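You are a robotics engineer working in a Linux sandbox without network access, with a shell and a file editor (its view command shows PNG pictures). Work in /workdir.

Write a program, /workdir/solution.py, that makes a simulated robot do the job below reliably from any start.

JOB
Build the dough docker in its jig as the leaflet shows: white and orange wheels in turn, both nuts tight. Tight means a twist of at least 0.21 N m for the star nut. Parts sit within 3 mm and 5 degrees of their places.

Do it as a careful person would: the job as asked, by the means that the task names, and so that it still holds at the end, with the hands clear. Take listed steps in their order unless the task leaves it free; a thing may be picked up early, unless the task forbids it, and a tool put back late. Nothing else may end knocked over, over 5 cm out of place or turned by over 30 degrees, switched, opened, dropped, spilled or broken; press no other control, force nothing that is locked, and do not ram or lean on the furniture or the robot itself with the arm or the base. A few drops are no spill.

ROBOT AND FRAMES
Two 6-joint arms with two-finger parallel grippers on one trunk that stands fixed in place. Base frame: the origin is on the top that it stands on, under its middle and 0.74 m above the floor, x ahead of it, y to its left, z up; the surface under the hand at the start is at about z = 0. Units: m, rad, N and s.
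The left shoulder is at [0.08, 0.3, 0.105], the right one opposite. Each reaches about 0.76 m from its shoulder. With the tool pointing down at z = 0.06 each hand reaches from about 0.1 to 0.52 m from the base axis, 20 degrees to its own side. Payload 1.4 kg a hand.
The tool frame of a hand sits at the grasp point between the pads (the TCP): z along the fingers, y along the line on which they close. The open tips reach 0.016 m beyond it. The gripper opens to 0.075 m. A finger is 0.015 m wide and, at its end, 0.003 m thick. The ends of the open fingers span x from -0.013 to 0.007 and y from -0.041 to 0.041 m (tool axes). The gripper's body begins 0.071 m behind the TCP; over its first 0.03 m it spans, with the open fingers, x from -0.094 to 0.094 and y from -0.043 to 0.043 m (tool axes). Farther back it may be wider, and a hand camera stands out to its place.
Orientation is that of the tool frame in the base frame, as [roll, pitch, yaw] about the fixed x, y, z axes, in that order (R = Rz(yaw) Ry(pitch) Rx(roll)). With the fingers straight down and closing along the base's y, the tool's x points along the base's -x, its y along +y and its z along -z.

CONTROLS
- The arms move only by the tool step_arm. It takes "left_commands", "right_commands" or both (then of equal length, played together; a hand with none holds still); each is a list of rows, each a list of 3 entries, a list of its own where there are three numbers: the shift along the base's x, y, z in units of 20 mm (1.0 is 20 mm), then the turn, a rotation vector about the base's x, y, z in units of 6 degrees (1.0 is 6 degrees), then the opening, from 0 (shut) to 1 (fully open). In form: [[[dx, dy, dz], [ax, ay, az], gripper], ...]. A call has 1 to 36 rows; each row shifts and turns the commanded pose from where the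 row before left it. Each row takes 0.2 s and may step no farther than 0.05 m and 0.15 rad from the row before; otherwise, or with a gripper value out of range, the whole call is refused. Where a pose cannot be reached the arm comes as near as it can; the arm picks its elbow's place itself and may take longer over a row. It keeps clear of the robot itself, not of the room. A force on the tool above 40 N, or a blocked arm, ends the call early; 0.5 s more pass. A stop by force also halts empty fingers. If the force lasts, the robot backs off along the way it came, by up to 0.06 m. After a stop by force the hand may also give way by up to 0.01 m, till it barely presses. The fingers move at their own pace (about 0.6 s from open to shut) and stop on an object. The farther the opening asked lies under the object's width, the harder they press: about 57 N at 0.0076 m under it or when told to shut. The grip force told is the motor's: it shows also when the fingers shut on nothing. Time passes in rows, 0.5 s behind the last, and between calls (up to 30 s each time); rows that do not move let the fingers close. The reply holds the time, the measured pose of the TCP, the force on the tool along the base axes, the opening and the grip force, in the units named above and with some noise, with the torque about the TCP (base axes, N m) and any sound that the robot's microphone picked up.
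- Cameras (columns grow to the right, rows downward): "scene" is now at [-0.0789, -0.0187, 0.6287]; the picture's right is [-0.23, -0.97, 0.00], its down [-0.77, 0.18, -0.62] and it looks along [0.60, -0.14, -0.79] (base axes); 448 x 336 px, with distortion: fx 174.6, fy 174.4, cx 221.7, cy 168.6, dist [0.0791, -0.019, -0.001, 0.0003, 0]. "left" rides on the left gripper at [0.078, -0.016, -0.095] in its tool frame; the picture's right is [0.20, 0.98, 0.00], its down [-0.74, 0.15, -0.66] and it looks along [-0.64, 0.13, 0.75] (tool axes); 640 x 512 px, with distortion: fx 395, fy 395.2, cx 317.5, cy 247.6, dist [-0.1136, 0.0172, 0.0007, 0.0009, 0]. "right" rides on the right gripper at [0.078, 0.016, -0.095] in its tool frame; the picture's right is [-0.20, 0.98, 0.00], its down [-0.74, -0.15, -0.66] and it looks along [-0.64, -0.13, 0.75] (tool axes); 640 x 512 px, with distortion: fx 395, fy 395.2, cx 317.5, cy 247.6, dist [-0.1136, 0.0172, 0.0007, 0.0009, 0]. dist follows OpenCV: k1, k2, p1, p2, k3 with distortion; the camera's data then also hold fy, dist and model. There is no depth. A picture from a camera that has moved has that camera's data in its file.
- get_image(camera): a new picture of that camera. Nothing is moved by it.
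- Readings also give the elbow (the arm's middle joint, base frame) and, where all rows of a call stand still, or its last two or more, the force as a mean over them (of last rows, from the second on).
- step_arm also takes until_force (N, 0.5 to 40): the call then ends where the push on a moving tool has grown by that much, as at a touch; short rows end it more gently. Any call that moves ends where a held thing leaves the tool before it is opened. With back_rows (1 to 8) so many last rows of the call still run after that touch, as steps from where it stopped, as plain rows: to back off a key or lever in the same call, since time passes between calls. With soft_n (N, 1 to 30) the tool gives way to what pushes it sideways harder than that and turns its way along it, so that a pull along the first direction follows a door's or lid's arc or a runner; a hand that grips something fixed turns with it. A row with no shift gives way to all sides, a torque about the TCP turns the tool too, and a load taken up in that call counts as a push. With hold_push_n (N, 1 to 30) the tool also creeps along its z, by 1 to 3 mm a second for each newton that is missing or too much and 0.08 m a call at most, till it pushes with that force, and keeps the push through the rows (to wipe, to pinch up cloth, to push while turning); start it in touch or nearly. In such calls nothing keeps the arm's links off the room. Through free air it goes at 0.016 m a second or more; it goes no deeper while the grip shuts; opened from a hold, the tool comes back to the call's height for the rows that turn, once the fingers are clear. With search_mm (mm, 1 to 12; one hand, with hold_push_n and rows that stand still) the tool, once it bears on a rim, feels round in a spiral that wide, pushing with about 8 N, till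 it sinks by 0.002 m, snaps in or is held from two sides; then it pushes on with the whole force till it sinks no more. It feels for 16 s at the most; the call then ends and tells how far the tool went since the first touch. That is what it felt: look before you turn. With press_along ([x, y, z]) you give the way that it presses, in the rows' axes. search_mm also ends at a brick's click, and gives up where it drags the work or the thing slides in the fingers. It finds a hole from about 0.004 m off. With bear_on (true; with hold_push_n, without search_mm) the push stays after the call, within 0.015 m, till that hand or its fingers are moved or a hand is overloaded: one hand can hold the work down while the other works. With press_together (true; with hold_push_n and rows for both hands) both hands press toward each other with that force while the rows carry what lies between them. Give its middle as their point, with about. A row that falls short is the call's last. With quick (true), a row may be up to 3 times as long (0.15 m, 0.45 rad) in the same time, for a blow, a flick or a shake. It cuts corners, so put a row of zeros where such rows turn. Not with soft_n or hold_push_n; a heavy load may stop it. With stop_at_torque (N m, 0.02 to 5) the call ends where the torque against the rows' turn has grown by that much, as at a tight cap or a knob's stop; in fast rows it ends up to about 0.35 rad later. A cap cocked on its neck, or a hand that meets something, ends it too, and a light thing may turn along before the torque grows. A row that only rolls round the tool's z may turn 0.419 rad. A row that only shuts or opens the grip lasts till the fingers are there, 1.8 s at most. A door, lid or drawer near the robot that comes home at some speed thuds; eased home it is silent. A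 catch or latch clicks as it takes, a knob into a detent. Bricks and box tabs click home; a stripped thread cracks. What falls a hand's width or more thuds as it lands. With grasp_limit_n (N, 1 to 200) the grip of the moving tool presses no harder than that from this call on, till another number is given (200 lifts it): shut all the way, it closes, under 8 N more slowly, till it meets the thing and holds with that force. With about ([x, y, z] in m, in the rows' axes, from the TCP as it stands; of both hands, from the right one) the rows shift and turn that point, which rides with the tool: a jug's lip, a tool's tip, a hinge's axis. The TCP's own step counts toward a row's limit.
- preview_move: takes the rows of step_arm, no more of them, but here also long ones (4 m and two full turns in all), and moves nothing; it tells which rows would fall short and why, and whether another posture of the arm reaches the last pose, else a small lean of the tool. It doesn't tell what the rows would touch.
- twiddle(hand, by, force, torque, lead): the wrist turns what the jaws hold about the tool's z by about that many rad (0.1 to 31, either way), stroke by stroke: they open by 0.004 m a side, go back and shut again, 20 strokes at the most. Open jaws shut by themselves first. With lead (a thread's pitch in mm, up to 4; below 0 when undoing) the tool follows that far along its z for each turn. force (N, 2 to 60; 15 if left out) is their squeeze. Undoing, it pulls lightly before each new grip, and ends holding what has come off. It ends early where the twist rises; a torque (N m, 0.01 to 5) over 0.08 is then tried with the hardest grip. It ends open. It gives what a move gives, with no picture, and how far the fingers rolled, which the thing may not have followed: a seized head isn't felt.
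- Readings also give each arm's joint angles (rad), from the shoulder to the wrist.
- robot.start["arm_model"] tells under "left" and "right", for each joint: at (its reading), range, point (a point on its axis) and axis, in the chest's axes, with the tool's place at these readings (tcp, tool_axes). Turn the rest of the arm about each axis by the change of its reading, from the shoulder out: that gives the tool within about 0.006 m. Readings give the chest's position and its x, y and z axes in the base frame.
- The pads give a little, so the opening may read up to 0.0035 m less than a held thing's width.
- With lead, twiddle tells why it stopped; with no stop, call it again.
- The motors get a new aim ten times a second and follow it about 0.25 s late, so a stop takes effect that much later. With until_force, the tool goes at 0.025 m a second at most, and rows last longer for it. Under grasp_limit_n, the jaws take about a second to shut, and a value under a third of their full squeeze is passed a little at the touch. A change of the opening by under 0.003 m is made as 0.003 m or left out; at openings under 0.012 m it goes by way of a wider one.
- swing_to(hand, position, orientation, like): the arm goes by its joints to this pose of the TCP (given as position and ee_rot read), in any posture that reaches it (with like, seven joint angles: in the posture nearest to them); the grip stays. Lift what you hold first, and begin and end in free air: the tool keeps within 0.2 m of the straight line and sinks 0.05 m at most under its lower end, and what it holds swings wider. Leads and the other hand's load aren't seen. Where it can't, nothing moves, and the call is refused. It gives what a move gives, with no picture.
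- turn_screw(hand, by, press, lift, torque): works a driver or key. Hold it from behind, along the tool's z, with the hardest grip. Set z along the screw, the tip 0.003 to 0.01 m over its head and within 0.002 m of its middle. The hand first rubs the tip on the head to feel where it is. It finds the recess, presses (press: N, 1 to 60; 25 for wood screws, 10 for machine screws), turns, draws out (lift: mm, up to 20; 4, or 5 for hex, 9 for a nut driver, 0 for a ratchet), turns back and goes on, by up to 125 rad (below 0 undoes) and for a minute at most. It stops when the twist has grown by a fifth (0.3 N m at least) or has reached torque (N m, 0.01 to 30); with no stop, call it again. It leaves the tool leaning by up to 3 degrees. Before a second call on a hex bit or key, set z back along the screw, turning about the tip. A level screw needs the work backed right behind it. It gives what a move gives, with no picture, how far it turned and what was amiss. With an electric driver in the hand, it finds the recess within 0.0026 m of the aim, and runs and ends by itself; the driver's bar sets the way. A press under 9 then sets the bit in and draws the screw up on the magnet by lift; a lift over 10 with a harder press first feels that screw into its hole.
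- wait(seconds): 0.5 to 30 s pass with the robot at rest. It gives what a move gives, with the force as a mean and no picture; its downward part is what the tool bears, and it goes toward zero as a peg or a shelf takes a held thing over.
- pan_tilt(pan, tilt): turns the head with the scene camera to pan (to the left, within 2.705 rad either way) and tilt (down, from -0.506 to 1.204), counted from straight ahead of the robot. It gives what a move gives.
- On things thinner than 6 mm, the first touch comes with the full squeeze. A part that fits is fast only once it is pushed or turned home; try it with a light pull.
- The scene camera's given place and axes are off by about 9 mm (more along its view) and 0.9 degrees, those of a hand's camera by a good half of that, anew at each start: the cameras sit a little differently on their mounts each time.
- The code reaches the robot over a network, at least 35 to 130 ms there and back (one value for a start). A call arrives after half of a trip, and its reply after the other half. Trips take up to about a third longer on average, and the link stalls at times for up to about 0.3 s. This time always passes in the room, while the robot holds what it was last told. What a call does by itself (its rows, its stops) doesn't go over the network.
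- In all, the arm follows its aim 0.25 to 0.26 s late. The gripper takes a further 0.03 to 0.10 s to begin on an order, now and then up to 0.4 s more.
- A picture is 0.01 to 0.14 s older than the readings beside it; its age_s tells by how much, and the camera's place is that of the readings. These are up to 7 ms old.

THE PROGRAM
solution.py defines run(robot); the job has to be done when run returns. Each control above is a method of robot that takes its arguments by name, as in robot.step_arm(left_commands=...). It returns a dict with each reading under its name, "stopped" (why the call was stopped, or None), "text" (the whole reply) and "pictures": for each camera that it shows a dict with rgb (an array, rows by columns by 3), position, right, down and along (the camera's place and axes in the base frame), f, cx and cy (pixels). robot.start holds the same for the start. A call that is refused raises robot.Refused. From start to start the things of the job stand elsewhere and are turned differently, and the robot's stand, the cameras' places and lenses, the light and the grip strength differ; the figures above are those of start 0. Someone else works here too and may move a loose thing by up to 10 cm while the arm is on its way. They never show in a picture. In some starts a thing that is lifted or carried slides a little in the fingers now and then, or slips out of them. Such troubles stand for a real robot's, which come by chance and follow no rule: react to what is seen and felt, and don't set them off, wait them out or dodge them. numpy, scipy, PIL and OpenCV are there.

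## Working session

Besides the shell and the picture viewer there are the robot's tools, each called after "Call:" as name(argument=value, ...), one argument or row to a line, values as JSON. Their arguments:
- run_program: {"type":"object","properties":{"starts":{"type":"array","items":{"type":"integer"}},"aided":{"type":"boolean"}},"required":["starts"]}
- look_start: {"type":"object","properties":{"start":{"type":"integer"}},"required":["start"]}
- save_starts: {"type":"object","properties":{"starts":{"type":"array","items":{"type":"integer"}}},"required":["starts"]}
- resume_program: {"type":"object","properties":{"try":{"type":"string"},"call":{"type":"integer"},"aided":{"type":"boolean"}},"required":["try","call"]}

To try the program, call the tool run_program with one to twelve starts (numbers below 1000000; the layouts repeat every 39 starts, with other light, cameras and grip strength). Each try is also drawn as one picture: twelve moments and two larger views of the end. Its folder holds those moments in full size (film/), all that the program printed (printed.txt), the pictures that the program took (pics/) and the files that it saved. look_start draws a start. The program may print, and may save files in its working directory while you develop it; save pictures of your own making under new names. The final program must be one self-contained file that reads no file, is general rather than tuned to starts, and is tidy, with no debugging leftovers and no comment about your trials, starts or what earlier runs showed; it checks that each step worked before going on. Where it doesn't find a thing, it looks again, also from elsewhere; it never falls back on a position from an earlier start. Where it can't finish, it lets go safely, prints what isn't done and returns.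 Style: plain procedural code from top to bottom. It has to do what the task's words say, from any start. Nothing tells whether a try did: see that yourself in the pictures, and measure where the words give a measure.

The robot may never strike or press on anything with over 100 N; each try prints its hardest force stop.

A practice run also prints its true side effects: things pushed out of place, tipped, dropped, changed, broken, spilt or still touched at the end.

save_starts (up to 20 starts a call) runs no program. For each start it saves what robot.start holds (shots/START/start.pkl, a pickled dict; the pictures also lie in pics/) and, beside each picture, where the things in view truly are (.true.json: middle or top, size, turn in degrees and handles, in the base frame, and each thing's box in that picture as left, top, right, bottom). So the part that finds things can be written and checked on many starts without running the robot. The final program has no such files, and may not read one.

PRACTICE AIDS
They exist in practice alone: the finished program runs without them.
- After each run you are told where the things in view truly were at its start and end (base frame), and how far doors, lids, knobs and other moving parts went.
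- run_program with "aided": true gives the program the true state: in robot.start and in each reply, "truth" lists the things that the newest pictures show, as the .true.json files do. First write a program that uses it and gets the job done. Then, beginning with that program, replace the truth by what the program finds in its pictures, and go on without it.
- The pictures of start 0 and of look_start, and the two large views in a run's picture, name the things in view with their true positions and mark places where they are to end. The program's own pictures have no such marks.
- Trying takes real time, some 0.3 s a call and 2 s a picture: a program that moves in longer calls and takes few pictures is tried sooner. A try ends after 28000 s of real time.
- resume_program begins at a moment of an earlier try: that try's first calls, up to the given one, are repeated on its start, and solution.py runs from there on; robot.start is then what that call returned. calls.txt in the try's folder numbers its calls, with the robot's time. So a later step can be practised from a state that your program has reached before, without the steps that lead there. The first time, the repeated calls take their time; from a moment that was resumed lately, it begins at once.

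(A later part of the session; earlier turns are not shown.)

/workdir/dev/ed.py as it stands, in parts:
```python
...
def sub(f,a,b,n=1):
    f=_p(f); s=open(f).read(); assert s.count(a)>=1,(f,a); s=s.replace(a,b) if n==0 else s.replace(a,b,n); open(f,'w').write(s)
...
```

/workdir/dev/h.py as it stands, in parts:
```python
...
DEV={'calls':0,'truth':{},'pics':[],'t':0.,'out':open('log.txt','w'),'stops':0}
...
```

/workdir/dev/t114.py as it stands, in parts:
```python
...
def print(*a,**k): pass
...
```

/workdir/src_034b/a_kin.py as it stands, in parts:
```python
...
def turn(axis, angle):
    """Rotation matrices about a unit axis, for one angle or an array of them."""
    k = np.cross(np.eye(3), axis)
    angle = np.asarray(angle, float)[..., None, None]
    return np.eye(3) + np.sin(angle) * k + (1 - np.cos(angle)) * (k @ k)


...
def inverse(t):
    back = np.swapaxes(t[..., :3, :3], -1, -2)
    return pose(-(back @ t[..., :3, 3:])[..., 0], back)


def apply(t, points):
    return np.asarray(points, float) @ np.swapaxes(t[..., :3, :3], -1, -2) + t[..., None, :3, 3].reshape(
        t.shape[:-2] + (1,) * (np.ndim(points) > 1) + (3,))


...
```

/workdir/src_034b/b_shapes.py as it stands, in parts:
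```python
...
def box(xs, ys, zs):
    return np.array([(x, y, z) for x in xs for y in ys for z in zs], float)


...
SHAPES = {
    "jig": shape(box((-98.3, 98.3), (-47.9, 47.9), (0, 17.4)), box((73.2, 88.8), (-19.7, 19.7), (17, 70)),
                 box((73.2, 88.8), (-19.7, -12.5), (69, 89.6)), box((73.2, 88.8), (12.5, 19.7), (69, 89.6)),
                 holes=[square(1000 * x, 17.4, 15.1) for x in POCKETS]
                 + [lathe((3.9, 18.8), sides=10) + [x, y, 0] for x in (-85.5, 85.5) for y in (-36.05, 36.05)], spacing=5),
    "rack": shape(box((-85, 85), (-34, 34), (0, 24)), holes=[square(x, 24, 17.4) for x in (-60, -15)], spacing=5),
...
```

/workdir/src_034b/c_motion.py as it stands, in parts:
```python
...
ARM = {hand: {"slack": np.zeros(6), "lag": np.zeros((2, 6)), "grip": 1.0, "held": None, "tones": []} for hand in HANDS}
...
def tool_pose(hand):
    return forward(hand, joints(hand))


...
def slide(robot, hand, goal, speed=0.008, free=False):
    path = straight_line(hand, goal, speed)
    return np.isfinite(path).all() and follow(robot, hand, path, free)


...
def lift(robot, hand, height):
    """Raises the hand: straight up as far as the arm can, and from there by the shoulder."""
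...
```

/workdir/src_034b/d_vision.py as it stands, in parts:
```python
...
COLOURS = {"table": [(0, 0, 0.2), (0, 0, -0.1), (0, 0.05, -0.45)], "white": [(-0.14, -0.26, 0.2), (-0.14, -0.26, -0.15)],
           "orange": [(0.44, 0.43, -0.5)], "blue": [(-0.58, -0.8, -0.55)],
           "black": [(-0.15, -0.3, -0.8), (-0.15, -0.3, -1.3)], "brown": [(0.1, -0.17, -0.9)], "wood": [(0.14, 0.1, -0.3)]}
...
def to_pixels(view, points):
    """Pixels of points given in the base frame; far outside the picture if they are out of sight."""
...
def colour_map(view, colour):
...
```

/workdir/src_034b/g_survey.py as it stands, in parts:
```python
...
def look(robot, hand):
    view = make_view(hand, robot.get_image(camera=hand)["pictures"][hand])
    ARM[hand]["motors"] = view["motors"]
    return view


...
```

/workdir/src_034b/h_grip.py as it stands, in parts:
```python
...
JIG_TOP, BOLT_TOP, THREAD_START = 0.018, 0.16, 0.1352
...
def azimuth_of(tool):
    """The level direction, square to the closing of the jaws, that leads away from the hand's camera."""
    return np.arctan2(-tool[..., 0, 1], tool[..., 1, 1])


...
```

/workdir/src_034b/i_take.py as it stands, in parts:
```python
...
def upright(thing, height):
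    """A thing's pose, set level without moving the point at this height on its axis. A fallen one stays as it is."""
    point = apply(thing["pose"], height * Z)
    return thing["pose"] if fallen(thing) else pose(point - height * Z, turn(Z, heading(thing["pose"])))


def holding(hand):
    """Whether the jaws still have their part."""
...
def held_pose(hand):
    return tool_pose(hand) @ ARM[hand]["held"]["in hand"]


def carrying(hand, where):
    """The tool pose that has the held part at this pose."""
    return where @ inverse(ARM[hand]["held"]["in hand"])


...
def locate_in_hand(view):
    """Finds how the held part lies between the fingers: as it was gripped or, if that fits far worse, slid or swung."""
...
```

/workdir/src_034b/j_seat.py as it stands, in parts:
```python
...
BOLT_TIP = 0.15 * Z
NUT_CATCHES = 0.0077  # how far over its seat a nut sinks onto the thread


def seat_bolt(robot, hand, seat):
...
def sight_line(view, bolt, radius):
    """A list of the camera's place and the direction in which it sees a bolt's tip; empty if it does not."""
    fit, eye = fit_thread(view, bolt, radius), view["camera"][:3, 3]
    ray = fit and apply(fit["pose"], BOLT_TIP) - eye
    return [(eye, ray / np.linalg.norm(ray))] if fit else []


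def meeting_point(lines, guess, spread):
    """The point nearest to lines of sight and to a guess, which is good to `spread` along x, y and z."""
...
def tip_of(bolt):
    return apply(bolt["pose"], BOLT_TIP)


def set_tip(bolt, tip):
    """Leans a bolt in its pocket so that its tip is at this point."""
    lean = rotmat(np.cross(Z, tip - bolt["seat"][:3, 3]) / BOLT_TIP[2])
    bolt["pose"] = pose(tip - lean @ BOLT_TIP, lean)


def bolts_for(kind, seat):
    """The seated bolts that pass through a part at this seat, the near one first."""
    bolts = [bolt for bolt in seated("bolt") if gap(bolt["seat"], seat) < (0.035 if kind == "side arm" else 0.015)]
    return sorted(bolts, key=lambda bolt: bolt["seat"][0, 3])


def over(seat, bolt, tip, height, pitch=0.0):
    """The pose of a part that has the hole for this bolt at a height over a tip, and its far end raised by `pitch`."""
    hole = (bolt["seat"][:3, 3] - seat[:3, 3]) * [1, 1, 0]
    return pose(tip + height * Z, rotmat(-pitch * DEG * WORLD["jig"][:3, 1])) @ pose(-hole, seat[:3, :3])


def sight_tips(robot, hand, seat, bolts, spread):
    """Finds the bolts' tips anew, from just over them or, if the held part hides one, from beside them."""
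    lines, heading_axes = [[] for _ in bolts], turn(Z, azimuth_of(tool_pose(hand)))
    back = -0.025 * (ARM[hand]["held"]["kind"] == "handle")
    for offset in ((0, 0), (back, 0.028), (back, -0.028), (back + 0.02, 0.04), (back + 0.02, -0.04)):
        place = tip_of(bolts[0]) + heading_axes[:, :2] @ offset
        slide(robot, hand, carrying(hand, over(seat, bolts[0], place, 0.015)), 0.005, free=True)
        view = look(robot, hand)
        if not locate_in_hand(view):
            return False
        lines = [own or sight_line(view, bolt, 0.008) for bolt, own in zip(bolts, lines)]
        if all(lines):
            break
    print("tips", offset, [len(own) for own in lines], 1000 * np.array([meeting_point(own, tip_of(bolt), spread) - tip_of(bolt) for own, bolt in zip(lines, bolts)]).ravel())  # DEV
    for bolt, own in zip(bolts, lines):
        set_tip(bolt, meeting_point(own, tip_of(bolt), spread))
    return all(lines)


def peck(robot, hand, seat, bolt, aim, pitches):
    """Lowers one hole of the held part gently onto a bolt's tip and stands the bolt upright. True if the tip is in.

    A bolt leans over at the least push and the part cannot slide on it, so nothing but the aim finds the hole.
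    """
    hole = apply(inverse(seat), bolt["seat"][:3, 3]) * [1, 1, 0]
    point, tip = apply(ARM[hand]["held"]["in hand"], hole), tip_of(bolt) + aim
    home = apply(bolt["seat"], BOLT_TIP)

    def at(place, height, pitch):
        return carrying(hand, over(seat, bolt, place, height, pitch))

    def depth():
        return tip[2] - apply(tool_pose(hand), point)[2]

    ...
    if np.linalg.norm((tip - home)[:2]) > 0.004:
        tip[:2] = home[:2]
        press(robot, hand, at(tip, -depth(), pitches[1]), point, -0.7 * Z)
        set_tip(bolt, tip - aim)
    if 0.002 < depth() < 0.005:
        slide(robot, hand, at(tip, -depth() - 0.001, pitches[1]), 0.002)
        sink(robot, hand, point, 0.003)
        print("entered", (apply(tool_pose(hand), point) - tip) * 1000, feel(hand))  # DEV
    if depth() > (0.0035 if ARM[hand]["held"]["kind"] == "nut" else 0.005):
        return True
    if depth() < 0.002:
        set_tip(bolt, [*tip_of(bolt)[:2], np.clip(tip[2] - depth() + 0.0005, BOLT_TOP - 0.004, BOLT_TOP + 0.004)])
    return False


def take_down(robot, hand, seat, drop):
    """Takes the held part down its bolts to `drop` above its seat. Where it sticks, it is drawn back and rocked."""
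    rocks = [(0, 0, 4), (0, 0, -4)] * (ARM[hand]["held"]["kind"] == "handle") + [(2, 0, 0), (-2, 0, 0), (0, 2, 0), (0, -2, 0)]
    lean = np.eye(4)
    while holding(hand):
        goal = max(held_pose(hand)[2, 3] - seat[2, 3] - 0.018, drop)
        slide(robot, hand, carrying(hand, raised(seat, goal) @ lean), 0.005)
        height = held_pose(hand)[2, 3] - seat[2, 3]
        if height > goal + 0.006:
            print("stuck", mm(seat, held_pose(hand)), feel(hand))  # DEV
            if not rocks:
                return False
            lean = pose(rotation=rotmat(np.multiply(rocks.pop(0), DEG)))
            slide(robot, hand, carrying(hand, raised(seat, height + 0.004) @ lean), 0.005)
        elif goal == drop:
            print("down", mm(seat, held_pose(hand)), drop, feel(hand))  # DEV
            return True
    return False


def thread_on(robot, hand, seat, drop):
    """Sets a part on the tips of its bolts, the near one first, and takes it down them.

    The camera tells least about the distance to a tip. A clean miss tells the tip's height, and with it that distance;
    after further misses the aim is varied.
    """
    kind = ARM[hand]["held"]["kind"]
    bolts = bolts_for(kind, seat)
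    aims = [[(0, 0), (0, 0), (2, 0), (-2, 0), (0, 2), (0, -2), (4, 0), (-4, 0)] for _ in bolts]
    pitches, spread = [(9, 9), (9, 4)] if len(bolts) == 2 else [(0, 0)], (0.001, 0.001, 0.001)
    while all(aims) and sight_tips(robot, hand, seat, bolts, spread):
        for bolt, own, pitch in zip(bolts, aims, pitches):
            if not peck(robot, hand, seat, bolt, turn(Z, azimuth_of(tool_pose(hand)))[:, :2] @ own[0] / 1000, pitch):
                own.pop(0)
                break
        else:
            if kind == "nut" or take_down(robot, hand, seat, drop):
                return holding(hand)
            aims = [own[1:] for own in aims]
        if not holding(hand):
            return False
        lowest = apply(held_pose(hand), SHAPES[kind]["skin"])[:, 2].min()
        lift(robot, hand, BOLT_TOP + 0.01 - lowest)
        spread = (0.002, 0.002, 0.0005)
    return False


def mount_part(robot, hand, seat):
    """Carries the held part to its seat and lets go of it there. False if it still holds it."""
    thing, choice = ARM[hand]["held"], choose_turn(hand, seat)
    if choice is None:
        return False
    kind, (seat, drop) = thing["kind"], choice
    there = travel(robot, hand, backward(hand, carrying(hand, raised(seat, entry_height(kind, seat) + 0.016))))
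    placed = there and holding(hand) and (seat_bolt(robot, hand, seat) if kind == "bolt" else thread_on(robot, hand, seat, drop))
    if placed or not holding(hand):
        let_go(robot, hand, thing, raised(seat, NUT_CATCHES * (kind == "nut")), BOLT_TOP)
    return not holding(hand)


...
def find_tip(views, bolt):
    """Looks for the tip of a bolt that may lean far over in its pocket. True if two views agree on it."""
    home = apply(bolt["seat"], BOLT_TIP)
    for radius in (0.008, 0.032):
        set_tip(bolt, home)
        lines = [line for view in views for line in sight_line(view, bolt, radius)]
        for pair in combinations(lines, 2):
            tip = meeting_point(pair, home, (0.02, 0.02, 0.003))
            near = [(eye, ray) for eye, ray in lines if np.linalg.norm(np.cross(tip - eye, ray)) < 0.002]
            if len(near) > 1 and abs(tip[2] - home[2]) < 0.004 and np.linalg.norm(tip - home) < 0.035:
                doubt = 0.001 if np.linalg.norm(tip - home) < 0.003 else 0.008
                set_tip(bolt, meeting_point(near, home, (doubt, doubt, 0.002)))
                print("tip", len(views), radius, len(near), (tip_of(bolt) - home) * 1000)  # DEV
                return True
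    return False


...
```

```bash
cd /workdir && cp -r src src_037 && python3 - <<'E'
exec(open('/workdir/dev/ed.py').read())
f='src/j_seat.py'
s=open(f).read()
a=s.index('def sight_tips('); b=s.index('def peck(')
s=s[:a]+'''def off_line(point, line):
    return np.linalg.norm(np.cross(point - line[0], line[1]))


def agreed_tip(lines, guess):
    """Where lines of sight put a bolt's tip. One will do near the guess, else two have to agree; None if they do not."""
    near = [line for line in lines if off_line(guess, line) < 0.0022]
    if near:
        return meeting_point(near, guess, (0.001, 0.001, 0.001))
    for pair in combinations(lines, 2):
        tip = meeting_point(pair, guess, (0.02, 0.02, 0.001))
        if max(off_line(tip, line) for line in pair) < 0.001 and abs(tip[2] - guess[2]) < 0.002:
            return tip
    return None


def sight_tips(robot, hand, seat, bolts, guesses, least_views):
    """Finds the bolts' tips anew, from just over them and from beside them. False if it finds none."""
    lines, heading_axes = [[] for _ in bolts], turn(Z, azimuth_of(tool_pose(hand)))
    back = -0.025 * (ARM[hand]["held"]["kind"] == "handle")
    for count, offset in enumerate(((0, 0), (back, 0.028), (back, -0.028), (back + 0.02, -0.04), (back + 0.02, 0.04)), 1):
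        place = tip_of(bolts[0]) + heading_axes[:, :2] @ offset
        slide(robot, hand, carrying(hand, over(seat, bolts[0], place, 0.015)), 0.005, free=True)
        view = look(robot, hand)
        if not locate_in_hand(view):
            return False
        lines = [own + sight_line(view, bolt, 0.008) for bolt, own in zip(bolts, lines)]
        tips = [agreed_tip(own, guess) for own, guess in zip(lines, guesses)]
        if count >= least_views and all(tip is not None for tip in tips):
            break
    print("tips", offset, [len(own) for own in lines], 1000 * np.array([(np.nan * guess if tip is None else tip) - guess for tip, guess in zip(tips, guesses)]).ravel())  # DEV
    print("  lines", [[round(1000 * float(off_line(guess, line)), 1) for line in own] for own, guess in zip(lines, guesses)], "holes", [hole_filled(view, seat, bolt) for bolt in bolts])  # DEV
    for bolt, tip, guess in zip(bolts, tips, guesses):
        set_tip(bolt, guess if tip is None else tip)
    return any(tip is not None for tip in tips)


def hole_for(seat, bolt):
    """Where the hole for a bolt lies in a part that goes to this seat."""
    return apply(inverse(seat), bolt["seat"][:3, 3]) * [1, 1, 0]


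def hole_filled(view, seat, bolt):
    """Whether the bright metal of a bolt is seen in its hole of the held side arm."""
    middle = hole_for(seat, bolt) + box((-0.002, 0, 0.002), (-0.002, 0, 0.002), (0.009, 0.01, 0.011))
    u, v = np.clip(to_pixels(view, apply(held_pose(view["hand"]), middle)).round(), 0, [639, 511]).astype(int).T
    return "".join("%s%d" % (colour[:3], 10 * colour_map(view, colour)[v, u].mean()) for colour in COLOURS if colour_map(view, colour)[v, u].mean() > 0.1)  # DEV


'''+s[b:]
open(f,'w').write(s)
sub(f,'''    """Lowers one hole of the held part gently onto a bolt's tip and stands the bolt upright. True if the tip is in.
''','''    """Lowers one hole of the held part gently onto a bolt's tip, stands the bolt upright and tells how deep it got.
''',1)
sub(f,'''    hole = apply(inverse(seat), bolt["seat"][:3, 3]) * [1, 1, 0]
    point, tip''','''    hole = hole_for(seat, bolt)
    point, tip''',1)
s=open(f).read()
a=s.index('    if depth() > (0.0035 if'); b=s.index('def take_down(')
s=s[:a]+'    return depth()\n\n\n'+s[b:]
a=s.index('def thread_on('); b=s.index('def mount_part(')
s=s[:a]+'''def on_both_bolts(robot, hand, seat, bolts):
    view = look(robot, hand)
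    locate_in_hand(view)
    print("  filled", holding(hand) and [hole_filled(view, seat, bolt) for bolt in bolts])  # DEV
    return holding(hand)


def thread_on(robot, hand, seat, drop):
    """Sets a part on the tips of its bolts, the near one first, and takes it down them.

    The camera tells least about the distance to a tip, so the aim is varied after a miss. One that is met early lay too far.
    """
    kind = ARM[hand]["held"]["kind"]
    bolts = bolts_for(kind, seat)
    guesses, aims, least_views = [tip_of(bolt) for bolt in bolts], [list(AIMS) for _ in bolts], 1
    while all(aims) and sight_tips(robot, hand, seat, bolts, guesses, least_views):
        aim = np.zeros(3)
        for bolt, own, pitches in zip(bolts, aims, [(9, 9), (9, 4)] if len(bolts) == 2 else [(0, 0)]):
            aim = aim + turn(Z, azimuth_of(tool_pose(hand)))[:, :2] @ own[0]
            depth = peck(robot, hand, seat, bolt, aim, pitches)
            if depth < (0.0035 if kind == "nut" else 0.005):
                own[:] = list(-AIMS[1:]) if len(own) == len(AIMS) and depth < 0.0012 else own[1:]
                break
        else:
            if kind == "nut" or take_down(robot, hand, seat, drop) and (len(bolts) < 2 or on_both_bolts(robot, hand, seat, bolts)):
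                return holding(hand)
            aims[-1].pop(0)
        if not holding(hand):
            return False
        lowest = apply(held_pose(hand), SHAPES[kind]["skin"])[:, 2].min()
        lift(robot, hand, BOLT_TOP + 0.01 - lowest)
        least_views = 4 if len(bolts) == 2 else 1
    return False


'''+s[b:]
open(f,'w').write(s)
sub(f,'''NUT_CATCHES = 0.0077  # how far over its seat a nut sinks onto the thread
''','''NUT_CATCHES = 0.0077  # how far over its seat a nut sinks onto the thread
AIMS = np.array([(0, 0), (1.5, 0), (3, 0), (-1.5, 0), (0, 1.5), (0, -1.5), (4.5, 0), (-3, 0)]) / 1000
''',1)
sub(f,'near = [(eye, ray) for eye, ray in lines if np.linalg.norm(np.cross(tip - eye, ray)) < 0.002]','near = [line for line in lines if off_line(tip, line) < 0.002]',1)
sub(f,'''                doubt = 0.001 if np.linalg.norm(tip - home) < 0.003 else 0.008
                set_tip(bolt, meeting_point(near, home, (doubt, doubt, 0.002)))''','''                spread = (0.0003, 0.0003, 0.0005) if np.linalg.norm(tip - home) < 0.003 else (0.008, 0.008, 0.002)
                set_tip(bolt, meeting_point(near, home, spread))''',1)
E
grep -n "^COLOURS" -A10 src/d_vision.py; grep -n "def tones_of" -A12 src/d_vision.py; cat dev/x_s.py | tail -5; dev/mk.sh x_quick; grep -h '\] tip ' runs/03[57]*/log.txt | sed 's/.*\[\([^[]*\)\]$/\1/' | python3 -c "
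import sys,numpy as np
x=np.array([l.split() for l in sys.stdin],float); print(len(x),x.mean(0),np.percentile(np.linalg.norm(x,axis=1),[50,80,90,95,98,99.5]))"
```

```text
8:COLOURS = {"table": [(0, 0, 0.2), (0, 0, -0.1), (0, 0.05, -0.45)], "white": [(-0.14, -0.26, 0.2), (-0.14, -0.26, -0.15)],
9-           "orange": [(0.44, 0.43, -0.5)], "blue": [(-0.58, -0.8, -0.55)],
10-           "black": [(-0.15, -0.3, -0.8), (-0.15, -0.3, -1.3)], "brown": [(0.1, -0.17, -0.9)], "wood": [(0.14, 0.1, -0.3)]}
11-PREPARED = {}
12-
13-
14-def mount(hand):
15-    return nudged(MOUNT[hand], ERRORS[hand][3])
16-
17-
18-def place_view(view):
48:def tones_of(view):
49-    smooth = np.log(cv2.GaussianBlur(np.asarray(view["rgb"], np.float32), (0, 0), 1.14) + 3)
50-    return np.dstack([smooth[..., 0] - smooth[..., 1], smooth[..., 1] - smooth[..., 2], smooth[..., 1]])
51-
52-
53-def table_tone(view):
54-    """The colour that the table has in most pictures of this view's camera."""
55-    return np.median(ARM[view["hand"]]["tones"], axis=0).astype(np.float32)
56-
57-
58-def make_view(hand, picture):
59-    arm = ARM[hand]
60-    camera = pose(picture["position"], Rotation.from_matrix(
def main(robot):
    restore('/workdir/runs/016_start33/ck_164.pkl'); take_readings(robot.start); h='left'
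    for b,i in zip(sorted(seated('bolt'),key=lambda b:-b['pose'][0,3]),(0,1)): b['pose']=seat_of(i)
    for i in range(4,10): do_step(robot,i)
2381 solution.py
520 [ 0.34115385  0.16788462 -0.14819231] [0.85621259 1.27363253 1.47280378 1.74203759 2.38431362 8.85838055]
```

```bash
cd /workdir && ls && wc -l src/*.py && cat src/j_seat.py
```

```text
__pycache__
dev
m.jpg
m.png
pics
runs
shots
solution.py
src
src_023
src_026
src_028
src_029
src_033
src_034b
src_037
start0
t56a.txt
t56b.txt
t96.png
   134 src/a_kin.py
   122 src/b_shapes.py
   208 src/c_motion.py
   259 src/d_vision.py
    83 src/e_calib.py
   167 src/f_plan.py
   247 src/g_survey.py
   113 src/g_tray.py
   220 src/h_grip.py
   209 src/i_take.py
   300 src/j_seat.py
    77 src/k_nut.py
   144 src/l_run.py
  2283 total


# ---------------------------------------------------------------- putting parts in their places

BOLT_TIP = 0.15 * Z
NUT_CATCHES = 0.0077  # how far over its seat a nut sinks onto the thread
AIMS = np.array([(0, 0), (1.5, 0), (3, 0), (-1.5, 0), (0, 1.5), (0, -1.5), (4.5, 0), (-3, 0)]) / 1000


def seat_bolt(robot, hand, seat):
    """Leans the bolt so that a corner of its head dips into the pocket, slides that corner home and rights the bolt."""
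    bolt, pocket = ARM[hand]["held"], seat
    corner = square(0, 0, np.sqrt(2))

    def leaning(shift, height, lean, twist=0):
        return carrying(hand, pocket @ pose(shift * corner + height * Z, rotmat(DEG * (lean * np.cross(Z, corner) + twist * Z))))

    def head():
        return difference(pocket, held_pose(hand))[:3]

    margin, room = columns(hand, leaning(0, 0, 9), [[0, 0.016]], 0.008, [bolt])
    corner = corner[strain(margin.min(1), room.min(1)).argmin()]
    print("corner", apply(bolt["in hand"], corner) - bolt["in hand"][:3, 3], margin.min(1), room.min(1) * 1000)  # DEV
    for start in (-0.0035, -0.005, -0.002, -0.0035, -0.0065):
        slide(robot, hand, leaning(start, 0.016, 8), 0.004, free=True)
        view = look(robot, hand)
        if not locate_in_hand(view):
            return False
        spread = np.diag([0.001] * 3 + [0.004] * 3)
        jig = refine(view, SHAPES["jig"], WORLD["jig"], WORLD["jig"], spread, in_the_way(view, ["jig"]), 5)
        if jig and jig["score"] > 0.6:
            pocket = pose(apply(jig["pose"] @ inverse(WORLD["jig"]), seat[:3, 3]), seat[:3, :3])
        print("pocket", jig and jig["score"], mm(seat, pocket))  # DEV
        point = bolt["in hand"][:3, 3]
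        settle(robot, hand, leaning(start, 0.0115, 8), point, (0.7, 0.7, 1), 3)
        print("  over", head() * 1000, corner)  # DEV
        slide(robot, hand, leaning(start, 0.0075, 8), 0.002)
        print("  touch", head() * 1000, feel(hand))  # DEV
        for push, *attitude in ((0.8, 8), (1.4, 8), (1.7, 6), (1.4, 4, 3), (1.4, 4, -3)):
            if head()[2] < 0.005 or head() @ corner > 0.005 or not holding(hand):
                break
            way = pocket[:3, :3] @ (0.006 * corner - head() * [1, 1, 0])
            press(robot, hand, leaning(0.001, head()[2] - 0.0005, *attitude), point, push * way / np.linalg.norm(way) - 2 * Z)
            print("  pushed", push, head() * 1000, feel(hand))  # DEV
        if not holding(hand):
            return False
        if head()[2] < 0.0075:
            press(robot, hand, leaning(0, 0, 0), point, -2 * Z)
            print("bolt in", mm(pocket, held_pose(hand)), feel(hand))  # DEV
            if head()[2] < 0.003 and np.linalg.norm(head()[:2]) < 0.012:
                return holding(hand)
        lift(robot, hand, 0.014 - head()[2])
    return False


def sight_line(view, bolt, radius):
    """A list of the camera's place and the direction in which it sees a bolt's tip; empty if it does not."""
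    fit, eye = fit_thread(view, bolt, radius), view["camera"][:3, 3]
    ray = fit and apply(fit["pose"], BOLT_TIP) - eye
    return [(eye, ray / np.linalg.norm(ray))] if fit else []


def meeting_point(lines, guess, spread):
    """The point nearest to lines of sight and to a guess, which is good to `spread` along x, y and z."""
    normal, pull = np.diag(np.array(spread) ** -2.0), np.zeros(3)
    for eye, ray in lines:
        across = (np.eye(3) - np.outer(ray, ray)) / 0.0004 ** 2
        normal, pull = normal + across, pull + across @ (eye - guess)
    return guess + np.linalg.solve(normal, pull)


def tip_of(bolt):
    return apply(bolt["pose"], BOLT_TIP)


def set_tip(bolt, tip):
    """Leans a bolt in its pocket so that its tip is at this point."""
    lean = rotmat(np.cross(Z, tip - bolt["seat"][:3, 3]) / BOLT_TIP[2])
    bolt["pose"] = pose(tip - lean @ BOLT_TIP, lean)


def bolts_for(kind, seat):
    """The seated bolts that pass through a part at this seat, the near one first."""
    bolts = [bolt for bolt in seated("bolt") if gap(bolt["seat"], seat) < (0.035 if kind == "side arm" else 0.015)]
    return sorted(bolts, key=lambda bolt: bolt["seat"][0, 3])


def over(seat, bolt, tip, height, pitch=0.0):
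    """The pose of a part that has the hole for this bolt at a height over a tip, and its far end raised by `pitch`."""
    hole = (bolt["seat"][:3, 3] - seat[:3, 3]) * [1, 1, 0]
    return pose(tip + height * Z, rotmat(-pitch * DEG * WORLD["jig"][:3, 1])) @ pose(-hole, seat[:3, :3])


def off_line(point, line):
    return np.linalg.norm(np.cross(point - line[0], line[1]))


def agreed_tip(lines, guess):
    """Where lines of sight put a bolt's tip. One will do near the guess, else two have to agree; None if they do not."""
    near = [line for line in lines if off_line(guess, line) < 0.0022]
    if near:
        return meeting_point(near, guess, (0.001, 0.001, 0.001))
    for pair in combinations(lines, 2):
        tip = meeting_point(pair, guess, (0.02, 0.02, 0.001))
        if max(off_line(tip, line) for line in pair) < 0.001 and abs(tip[2] - guess[2]) < 0.002:
            return tip
    return None


def sight_tips(robot, hand, seat, bolts, guesses, least_views):
    """Finds the bolts' tips anew, from just over them and from beside them. False if it finds none."""
    lines, heading_axes = [[] for _ in bolts], turn(Z, azimuth_of(tool_pose(hand)))
    back = -0.025 * (ARM[hand]["held"]["kind"] == "handle")
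    for count, offset in enumerate(((0, 0), (back, 0.028), (back, -0.028), (back + 0.02, -0.04), (back + 0.02, 0.04)), 1):
        place = tip_of(bolts[0]) + heading_axes[:, :2] @ offset
        slide(robot, hand, carrying(hand, over(seat, bolts[0], place, 0.015)), 0.005, free=True)
        view = look(robot, hand)
        if not locate_in_hand(view):
            return False
        lines = [own + sight_line(view, bolt, 0.008) for bolt, own in zip(bolts, lines)]
        tips = [agreed_tip(own, guess) for own, guess in zip(lines, guesses)]
        if count >= least_views and all(tip is not None for tip in tips):
            break
    print("tips", offset, [len(own) for own in lines], 1000 * np.array([(np.nan * guess if tip is None else tip) - guess for tip, guess in zip(tips, guesses)]).ravel())  # DEV
    print("  lines", [[round(1000 * float(off_line(guess, line)), 1) for line in own] for own, guess in zip(lines, guesses)], "holes", [hole_filled(view, seat, bolt) for bolt in bolts])  # DEV
    for bolt, tip, guess in zip(bolts, tips, guesses):
        set_tip(bolt, guess if tip is None else tip)
    return any(tip is not None for tip in tips)


def hole_for(seat, bolt):
    """Where the hole for a bolt lies in a part that goes to this seat."""
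    return apply(inverse(seat), bolt["seat"][:3, 3]) * [1, 1, 0]


def hole_filled(view, seat, bolt):
    """Whether the bright metal of a bolt is seen in its hole of the held side arm."""
    middle = hole_for(seat, bolt) + box((-0.002, 0, 0.002), (-0.002, 0, 0.002), (0.009, 0.01, 0.011))
    u, v = np.clip(to_pixels(view, apply(held_pose(view["hand"]), middle)).round(), 0, [639, 511]).astype(int).T
    return "".join("%s%d" % (colour[:3], 10 * colour_map(view, colour)[v, u].mean()) for colour in COLOURS if colour_map(view, colour)[v, u].mean() > 0.1)  # DEV


def peck(robot, hand, seat, bolt, aim, pitches):
    """Lowers one hole of the held part gently onto a bolt's tip, stands the bolt upright and tells how deep it got.

    A bolt leans over at the least push and the part cannot slide on it, so nothing but the aim finds the hole.
    """
    hole = hole_for(seat, bolt)
    point, tip = apply(ARM[hand]["held"]["in hand"], hole), tip_of(bolt) + aim
    home = apply(bolt["seat"], BOLT_TIP)

    def at(place, height, pitch):
        return carrying(hand, over(seat, bolt, place, height, pitch))

    def depth():
        return tip[2] - apply(tool_pose(hand), point)[2]

    slide(robot, hand, at(tip, 0.004, pitches[0]), 0.004, free=True)
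    settle(robot, hand, at(tip, 0.003, pitches[0]), point, (0.6, 0.6, 1.2), 6)
    print("over", (apply(tool_pose(hand), point) - tip) * 1000, aim * 1000, aim_error(robot, hand, bolt, hole))  # DEV
    slide(robot, hand, at(tip, -0.0015, pitches[1]), 0.002)
    sink(robot, hand, point, 0.0045)
    print("pecked", (apply(tool_pose(hand), point) - tip) * 1000, feel(hand))  # DEV
    if np.linalg.norm((tip - home)[:2]) > 0.004:
        tip[:2] = home[:2]
        press(robot, hand, at(tip, -depth(), pitches[1]), point, -0.7 * Z)
        set_tip(bolt, tip - aim)
    if 0.002 < depth() < 0.005:
        slide(robot, hand, at(tip, -depth() - 0.001, pitches[1]), 0.002)
        sink(robot, hand, point, 0.003)
        print("entered", (apply(tool_pose(hand), point) - tip) * 1000, feel(hand))  # DEV
    return depth()


def take_down(robot, hand, seat, drop):
    """Takes the held part down its bolts to `drop` above its seat. Where it sticks, it is drawn back and rocked."""
    rocks = [(0, 0, 4), (0, 0, -4)] * (ARM[hand]["held"]["kind"] == "handle") + [(2, 0, 0), (-2, 0, 0), (0, 2, 0), (0, -2, 0)]
    lean = np.eye(4)
    while holding(hand):
        goal = max(held_pose(hand)[2, 3] - seat[2, 3] - 0.018, drop)
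        slide(robot, hand, carrying(hand, raised(seat, goal) @ lean), 0.005)
        height = held_pose(hand)[2, 3] - seat[2, 3]
        if height > goal + 0.006:
            print("stuck", mm(seat, held_pose(hand)), feel(hand))  # DEV
            if not rocks:
                return False
            lean = pose(rotation=rotmat(np.multiply(rocks.pop(0), DEG)))
            slide(robot, hand, carrying(hand, raised(seat, height + 0.004) @ lean), 0.005)
        elif goal == drop:
            print("down", mm(seat, held_pose(hand)), drop, feel(hand))  # DEV
            return True
    return False


def on_both_bolts(robot, hand, seat, bolts):
    view = look(robot, hand)
    locate_in_hand(view)
    print("  filled", holding(hand) and [hole_filled(view, seat, bolt) for bolt in bolts])  # DEV
    return holding(hand)


def thread_on(robot, hand, seat, drop):
    """Sets a part on the tips of its bolts, the near one first, and takes it down them.

    The camera tells least about the distance to a tip, so the aim is varied after a miss. One that is met early lay too far.
    """
    kind = ARM[hand]["held"]["kind"]
    bolts = bolts_for(kind, seat)
    guesses, aims, least_views = [tip_of(bolt) for bolt in bolts], [list(AIMS) for _ in bolts], 1
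    while all(aims) and sight_tips(robot, hand, seat, bolts, guesses, least_views):
        aim = np.zeros(3)
        for bolt, own, pitches in zip(bolts, aims, [(9, 9), (9, 4)] if len(bolts) == 2 else [(0, 0)]):
            aim = aim + turn(Z, azimuth_of(tool_pose(hand)))[:, :2] @ own[0]
            depth = peck(robot, hand, seat, bolt, aim, pitches)
            if depth < (0.0035 if kind == "nut" else 0.005):
                own[:] = list(-AIMS[1:]) if len(own) == len(AIMS) and depth < 0.0012 else own[1:]
                break
        else:
            if kind == "nut" or take_down(robot, hand, seat, drop) and (len(bolts) < 2 or on_both_bolts(robot, hand, seat, bolts)):
                return holding(hand)
            aims[-1].pop(0)
        if not holding(hand):
            return False
        lowest = apply(held_pose(hand), SHAPES[kind]["skin"])[:, 2].min()
        lift(robot, hand, BOLT_TOP + 0.01 - lowest)
        least_views = 4 if len(bolts) == 2 else 1
    return False


def mount_part(robot, hand, seat):
    """Carries the held part to its seat and lets go of it there. False if it still holds it."""
    thing, choice = ARM[hand]["held"], choose_turn(hand, seat)
    if choice is None:
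        return False
    kind, (seat, drop) = thing["kind"], choice
    there = travel(robot, hand, backward(hand, carrying(hand, raised(seat, entry_height(kind, seat) + 0.016))))
    placed = there and holding(hand) and (seat_bolt(robot, hand, seat) if kind == "bolt" else thread_on(robot, hand, seat, drop))
    if placed or not holding(hand):
        let_go(robot, hand, thing, raised(seat, NUT_CATCHES * (kind == "nut")), BOLT_TOP)
    return not holding(hand)


def views_of_stack(robot, hand, points, count):
    """Yields pictures of these points from different sides."""
    options, rays = postures_seeing(hand, points, 0.17, 0.27, 0.02), []
    if len(options):
        lines = points.mean(0) - (forward(hand, options) @ mount(hand))[:, :3, 3]
        lines /= np.linalg.norm(lines, axis=1)[:, None]
    for _ in range(count * (len(options) > 0)):
        alike = np.max([np.abs(lines[:, 2] + 0.7)] + [np.abs(lines @ ray) for ray in rays], axis=0)
        best = (alike + 0.08 * np.linalg.norm(options - joints(hand), axis=1)).argmin()
        rays.append(lines[best])
        if travel(robot, hand, options[best]):
            yield look(robot, hand)


def find_tip(views, bolt):
    """Looks for the tip of a bolt that may lean far over in its pocket. True if two views agree on it."""
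    home = apply(bolt["seat"], BOLT_TIP)
    for radius in (0.008, 0.032):
        set_tip(bolt, home)
        lines = [line for view in views for line in sight_line(view, bolt, radius)]
        for pair in combinations(lines, 2):
            tip = meeting_point(pair, home, (0.02, 0.02, 0.003))
            near = [line for line in lines if off_line(tip, line) < 0.002]
            if len(near) > 1 and abs(tip[2] - home[2]) < 0.004 and np.linalg.norm(tip - home) < 0.035:
                spread = (0.0003, 0.0003, 0.0005) if np.linalg.norm(tip - home) < 0.003 else (0.008, 0.008, 0.002)
                set_tip(bolt, meeting_point(near, home, spread))
                print("tip", len(views), radius, len(near), (tip_of(bolt) - home) * 1000)  # DEV
                return True
    return False


def find_seated(view, thing, seat):
    """Whether a part is seen at its seat, or on its bolts' lean just beside it."""
    kind = thing["kind"]
    yaws = np.array(LOOKS[kind][2] if kind in ("wheel", "nut") else (-3, 0, 3)) * DEG
    fit = fit_near(view, kind, thing["colour"], thing["pose"], 0.008, yaws, standing(0.002, 0.03), in_the_way(view, [thing]))
    print("inspect", kind, fit and (round(float(fit["score"]), 2), mm(seat, fit["pose"])))  # DEV
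    if fit and (np.abs(fit["pose"][:3, 3] - seat[:3, 3]) < [0.01, 0.01, 0.005]).all():
        thing["pose"] = fit["pose"]
        return True
    return False


def inspect(robot, hand, looks, thing=None, seat=None):
    """Finds where the bolts' tips are and tells whether a part is seen at this pose."""
    tips = [apply(bolt["seat"], BOLT_TIP) for bolt in seated("bolt")]
    unseen = [bolt for bolt in seated("bolt") if all(gap(nut["seat"], bolt["seat"]) > 0.01 for nut in seated("nut"))]
    seen, views = thing is None or thing["kind"] == "bolt", []
    middle = np.mean(tips, 0) - 0.01 * Z if seen else seat[:3, 3] + 0.015 * Z
    if not seen:
        thing["pose"] = spun(seat, (heading(thing["pose"]) - heading(seat)) * (thing["kind"] in ("wheel", "nut")))
    for view in views_of_stack(robot, hand, np.vstack(tips + [middle + box((-0.025, 0.025), (-0.025, 0.025), [0])]), looks):
        views.append(view)
        seen = seen or find_seated(view, thing, seat)
        unseen = [bolt for bolt in unseen if not find_tip(views, bolt)]
        if seen and not unseen:
            break
    return seen and not any(thing is bolt for bolt in unseen)
```

```bash
cd /workdir && cat dev/mk.sh && dev/mk.sh x_quick && python -m py_compile solution.py && cat dev/h.py && cat dev/x_quick.py dev/x_all.py && cat dev/lg.sh dev/rl.sh
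```

```text
#!/bin/bash
cd /workdir; cat src/*.py dev/h.py dev/$1.py > solution.py; python3 -m py_compile solution.py && wc -l solution.py
2381 solution.py

# ======== dev harness
import pickle,time,traceback,builtins,sys,os
np.set_printoptions(precision=2,suppress=True,linewidth=200)
DEV={'calls':0,'truth':{},'pics':[],'t':0.,'out':open('log.txt','w'),'stops':0}
def print(*a,**k): builtins.print('[%d %.0fs]'%(DEV['calls'],DEV['t']),*a,file=DEV['out'],flush=True,**k)
say=builtins.print
class Proxy:
    def __init__(s,r): s.r=r; s.start=r.start; s.Refused=r.Refused
    def __getattr__(s,n):
        def call(**k):
            DEV['calls']+=1
            r=getattr(s.r,n)(**k)
            DEV['t']=r.get('time_s',DEV['t']); DEV['last']=r
            if r.get('truth'): DEV['truth']=r['truth']
            for line in r['text'].split('\n'):
                if any(w in line.lower() for w in('sound','heard','thud','click','slip','left the','crack','leant','lean ','struck','rammed')): print('!!',line[:200])
            if r.get('stopped'): print('!! stopped',r['stopped'])
            return r
        return call
_make_view=make_view
def make_view(hand,picture):
    v=_make_view(hand,picture); v['fits']=[]
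    d=dict(call=DEV['calls'],hand=hand,slack=v['slack'],width=v['width'],truth=DEV['truth'],errors=ERRORS[hand].copy(),tag=DEV.get('tag',''))
    os.makedirs('p',exist_ok=True); pickle.dump(dict(d,pic=dict(picture)),open('p/%04d.pkl'%DEV['calls'],'wb')); DEV['pics'].append(dict(d,fits=v['fits'])); return v
_refine=refine
def refine(view,model,*a,**k):
    f=_refine(view,model,*a,**k)
    if f and 'fits' in view: view['fits'].append([np.float32(x) for x in f['debug'][:4]]); del view['fits'][:-12]
    return f
def light(v): return {k:x for k,x in v.items() if k not in('colours','rgb','fits')}
def checkpoint(extra=None):
    arm={h:{k:(x if k!='reply' else {a:b for a,b in x.items() if a!='pictures'}) for k,x in dict(a,errors=ERRORS[h]).items()} for h,a in ARM.items()}
    pickle.dump((arm,dict(WORLD,**{'first views':[]}),[light(v) for v in VIEWS],DEV['calls'],extra),open('ck_%d.pkl'%DEV['calls'],'wb')); print('checkpoint')
def restore(path):
    arm,w,vs,DEV['calls'],extra=pickle.load(open(path,'rb'))
    for h in HANDS: ARM[h].clear(); ARM[h].update(arm[h]); ARM[h].setdefault('tones',[ARM[h].get('table')]*5); e=ARM[h].pop('errors'); ERRORS[h][:]=0; ERRORS[h][:len(e)]=e
    WORLD.update(w); IN_RACK[:]=[t for t in w['things'] if t['kind'] in LONG]; VIEWS[:]=vs; return extra
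def dump():
    for p in DEV['pics']:
        s=1.5; im=cv2.resize(np.asarray(pickle.load(open('p/%04d.pkl'%p['call'],'rb'))['pic']['rgb']),None,fx=s,fy=s,interpolation=cv2.INTER_CUBIC)
        for f in p.pop('fits')[-12:]:
            if f is None: continue
            for u,n,d,c in zip(*f):
                x,y=((u+0.5)*s-0.5).round().astype(int)
                if 0<=x<im.shape[1] and 0<=y<im.shape[0]: im[y,x]=(0,255,0) if abs(d)<0.7 and c>0.4 else (255,0,0) if c>0.4 else (255,255,0)
        im=np.ascontiguousarray(im[::-1,::-1,::-1]); cv2.putText(im,'%d %s %s'%(p['call'],p['hand'][0],p['tag']),(5,im.shape[0]-8),0,0.8,(255,255,255),2)
        cv2.imwrite('v_%04d.jpg'%p['call'],im,[1,93,cv2.IMWRITE_JPEG_SAMPLING_FACTOR,cv2.IMWRITE_JPEG_SAMPLING_FACTOR_444])
def mm(t,o): return difference(t,o)*np.r_[[1000]*3,[1/DEG]*3]
def show_cal():
    sd=np.sqrt(np.diag(np.linalg.inv(WORLD['normal'])))
    for i,h in enumerate(HANDS):
        e=ERRORS[h]; s=sd[30*i:30*i+30].reshape(5,6); print(h,'off',e[0]/DEG,s[0]/DEG,'flex',e[1]/DEG,'bl',e[2]/DEG,'mount',e[3,:3]*1000,s[3,:3]*1000,e[3,3:]/DEG,'foot',e[4,:3]*1000,e[4,3:5]/DEG)
    print('jig',WORLD['jig'][:2,3]*1000,heading(WORLD['jig'])/DEG,np.array([s['surprise'] for v in VIEWS for s in v['sightings'] if s['of jig']]).round())
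def vs_truth():
    T={}
    for p in DEV['pics']:
        for t in p['truth'] or []: T[tuple(t['centre'])]=t
    if not T: return
    C=np.array(list(T))
    for k in WORLD['things']:
        c=apply(k['pose'],SHAPES[k['kind']]['middle']); i=np.linalg.norm(C-c,axis=1).argmin(); print('   ',k['kind'],k['colour'],C[i]*1000,(c-C[i])*1000)
job=run
def main(robot): job(robot)
def run(robot):
    t=time.time()
    try: main(Proxy(robot))
    except Exception: e=traceback.format_exc(); print(e); say(e[-600:])
    checkpoint(); dump(); say('calls',DEV['calls'],'sim %.0f real %.0f cpu %.0f'%(DEV['t'],time.time()-t,time.process_time()),'MB',__import__('resource').getrusage(0).ru_maxrss//1024)
LAGS=[]
_play=play
def play(robot,hand,commands):
    m0=ARM[hand]['motors'].copy(); ok=_play(robot,hand,commands)
    if ok: LAGS.append((DEV['calls'],hand,m0,np.array(commands),backward(hand,read_pose(ARM[hand]['reply'],hand),as_read=True),np.r_[ARM[hand]['reply'][hand+'_contact_force'],ARM[hand]['reply'][hand+'_moment']]))
    return ok
_dump=dump
def dump(): _dump(); pickle.dump(LAGS,open('lags.pkl','wb'))
def truth(name): return [(np.array(t['centre'])*1000,t['yaw'],t['tilt']) for t in DEV['truth'] or [] if name in t['name']]
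def things(kind): return [t for t in WORLD['things'] if t['kind']==kind]
def feel(h): r=ARM[h]['reply']; return np.r_[r[h+'_contact_force'],r[h+'_moment']]
def aim_error(robot,h,bolt,hole):
    if not robot.start.get('truth') and not DEV['truth']: return ''
    look(robot,h); p=held_pose(h); k=ARM[h]['held']['kind']; c=apply(p,SHAPES[k]['middle'])
    T=[t for t in DEV['truth'] or [] if k in t['name']]; B=[t for t in DEV['truth'] or [] if 'long bolt' in t['name']]
    if not T or not B: return 'no truth'
    t=min(T,key=lambda t:np.linalg.norm(t['centre']-c)); off=(c-apply(p,hole))[:2]
    B=min(B,key=lambda t:np.linalg.norm(t['centre'][:2]-bolt['seat'][:2,3]))
    e=(np.array(t['centre'][:2])-off-B['centre'][:2])@turn(Z,azimuth_of(tool_pose(h)))[:2,:2]
    return 'true %.1f %.1f z %.1f lean %d'%(*e*1000,(t['centre'][2]-c[2])*1000,B['tilt'])
def tighten(robot,nut,height): return True
_travel=travel
def travel(robot,hand,goal):
    ok=_travel(robot,hand,goal)
    if not ok: print('NO ROUTE',hand,joints(hand),goal,traceback.extract_stack()[-2].name)
    return ok
_look_around=look_around
def look_around(robot,shift):
    print('look around'); checkpoint(); r=_look_around(robot,shift); print('  found',len(WORLD['things'])); return r
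_travel=travel
def travel(robot,hand,goal):
    ok=_travel(robot,hand,goal)
    if not ok: print('NO ROUTE',hand,joints(hand),goal,traceback.extract_stack()[-2].name)
    return ok
_look_around=look_around
def look_around(robot,shift):
    print('look around'); checkpoint(); r=_look_around(robot,shift); print('  found',len(WORLD['things'])); return r
#!/bin/bash
# lg.sh run [from to]: compact log
cd /workdir; awk -v a=${2:-0} -v b=${3:-99999} '{n=substr($1,2)+0; if(n>=a&&n<=b)print}' runs/$1/log.txt | grep -v -e '\]     ' -e ' off \[' -e checkpoint -e '\] lean' | sed -e 's/np.float..(//g; s/array(//g; s/  */ /g; s/\[ /[/g; s/ \]/]/g; s/\([0-9]\.[0-9][0-9]\)[0-9]*/\1/g; s/ [0-9]*s\]/]/' | cut -c1-${W:-150}
#!/bin/bash
# rl.sh run: recovery-level log
cd /workdir; W=${W:-130} dev/lg.sh $1 $2 $3 | grep -E '^\[' | grep -v -E '\] (pushed|touch|over|pocket|corner|ring|tip |tips|pecked|entered|down|refused swing|!! stopped stopped|found|wide|jig|inspect)' 
```

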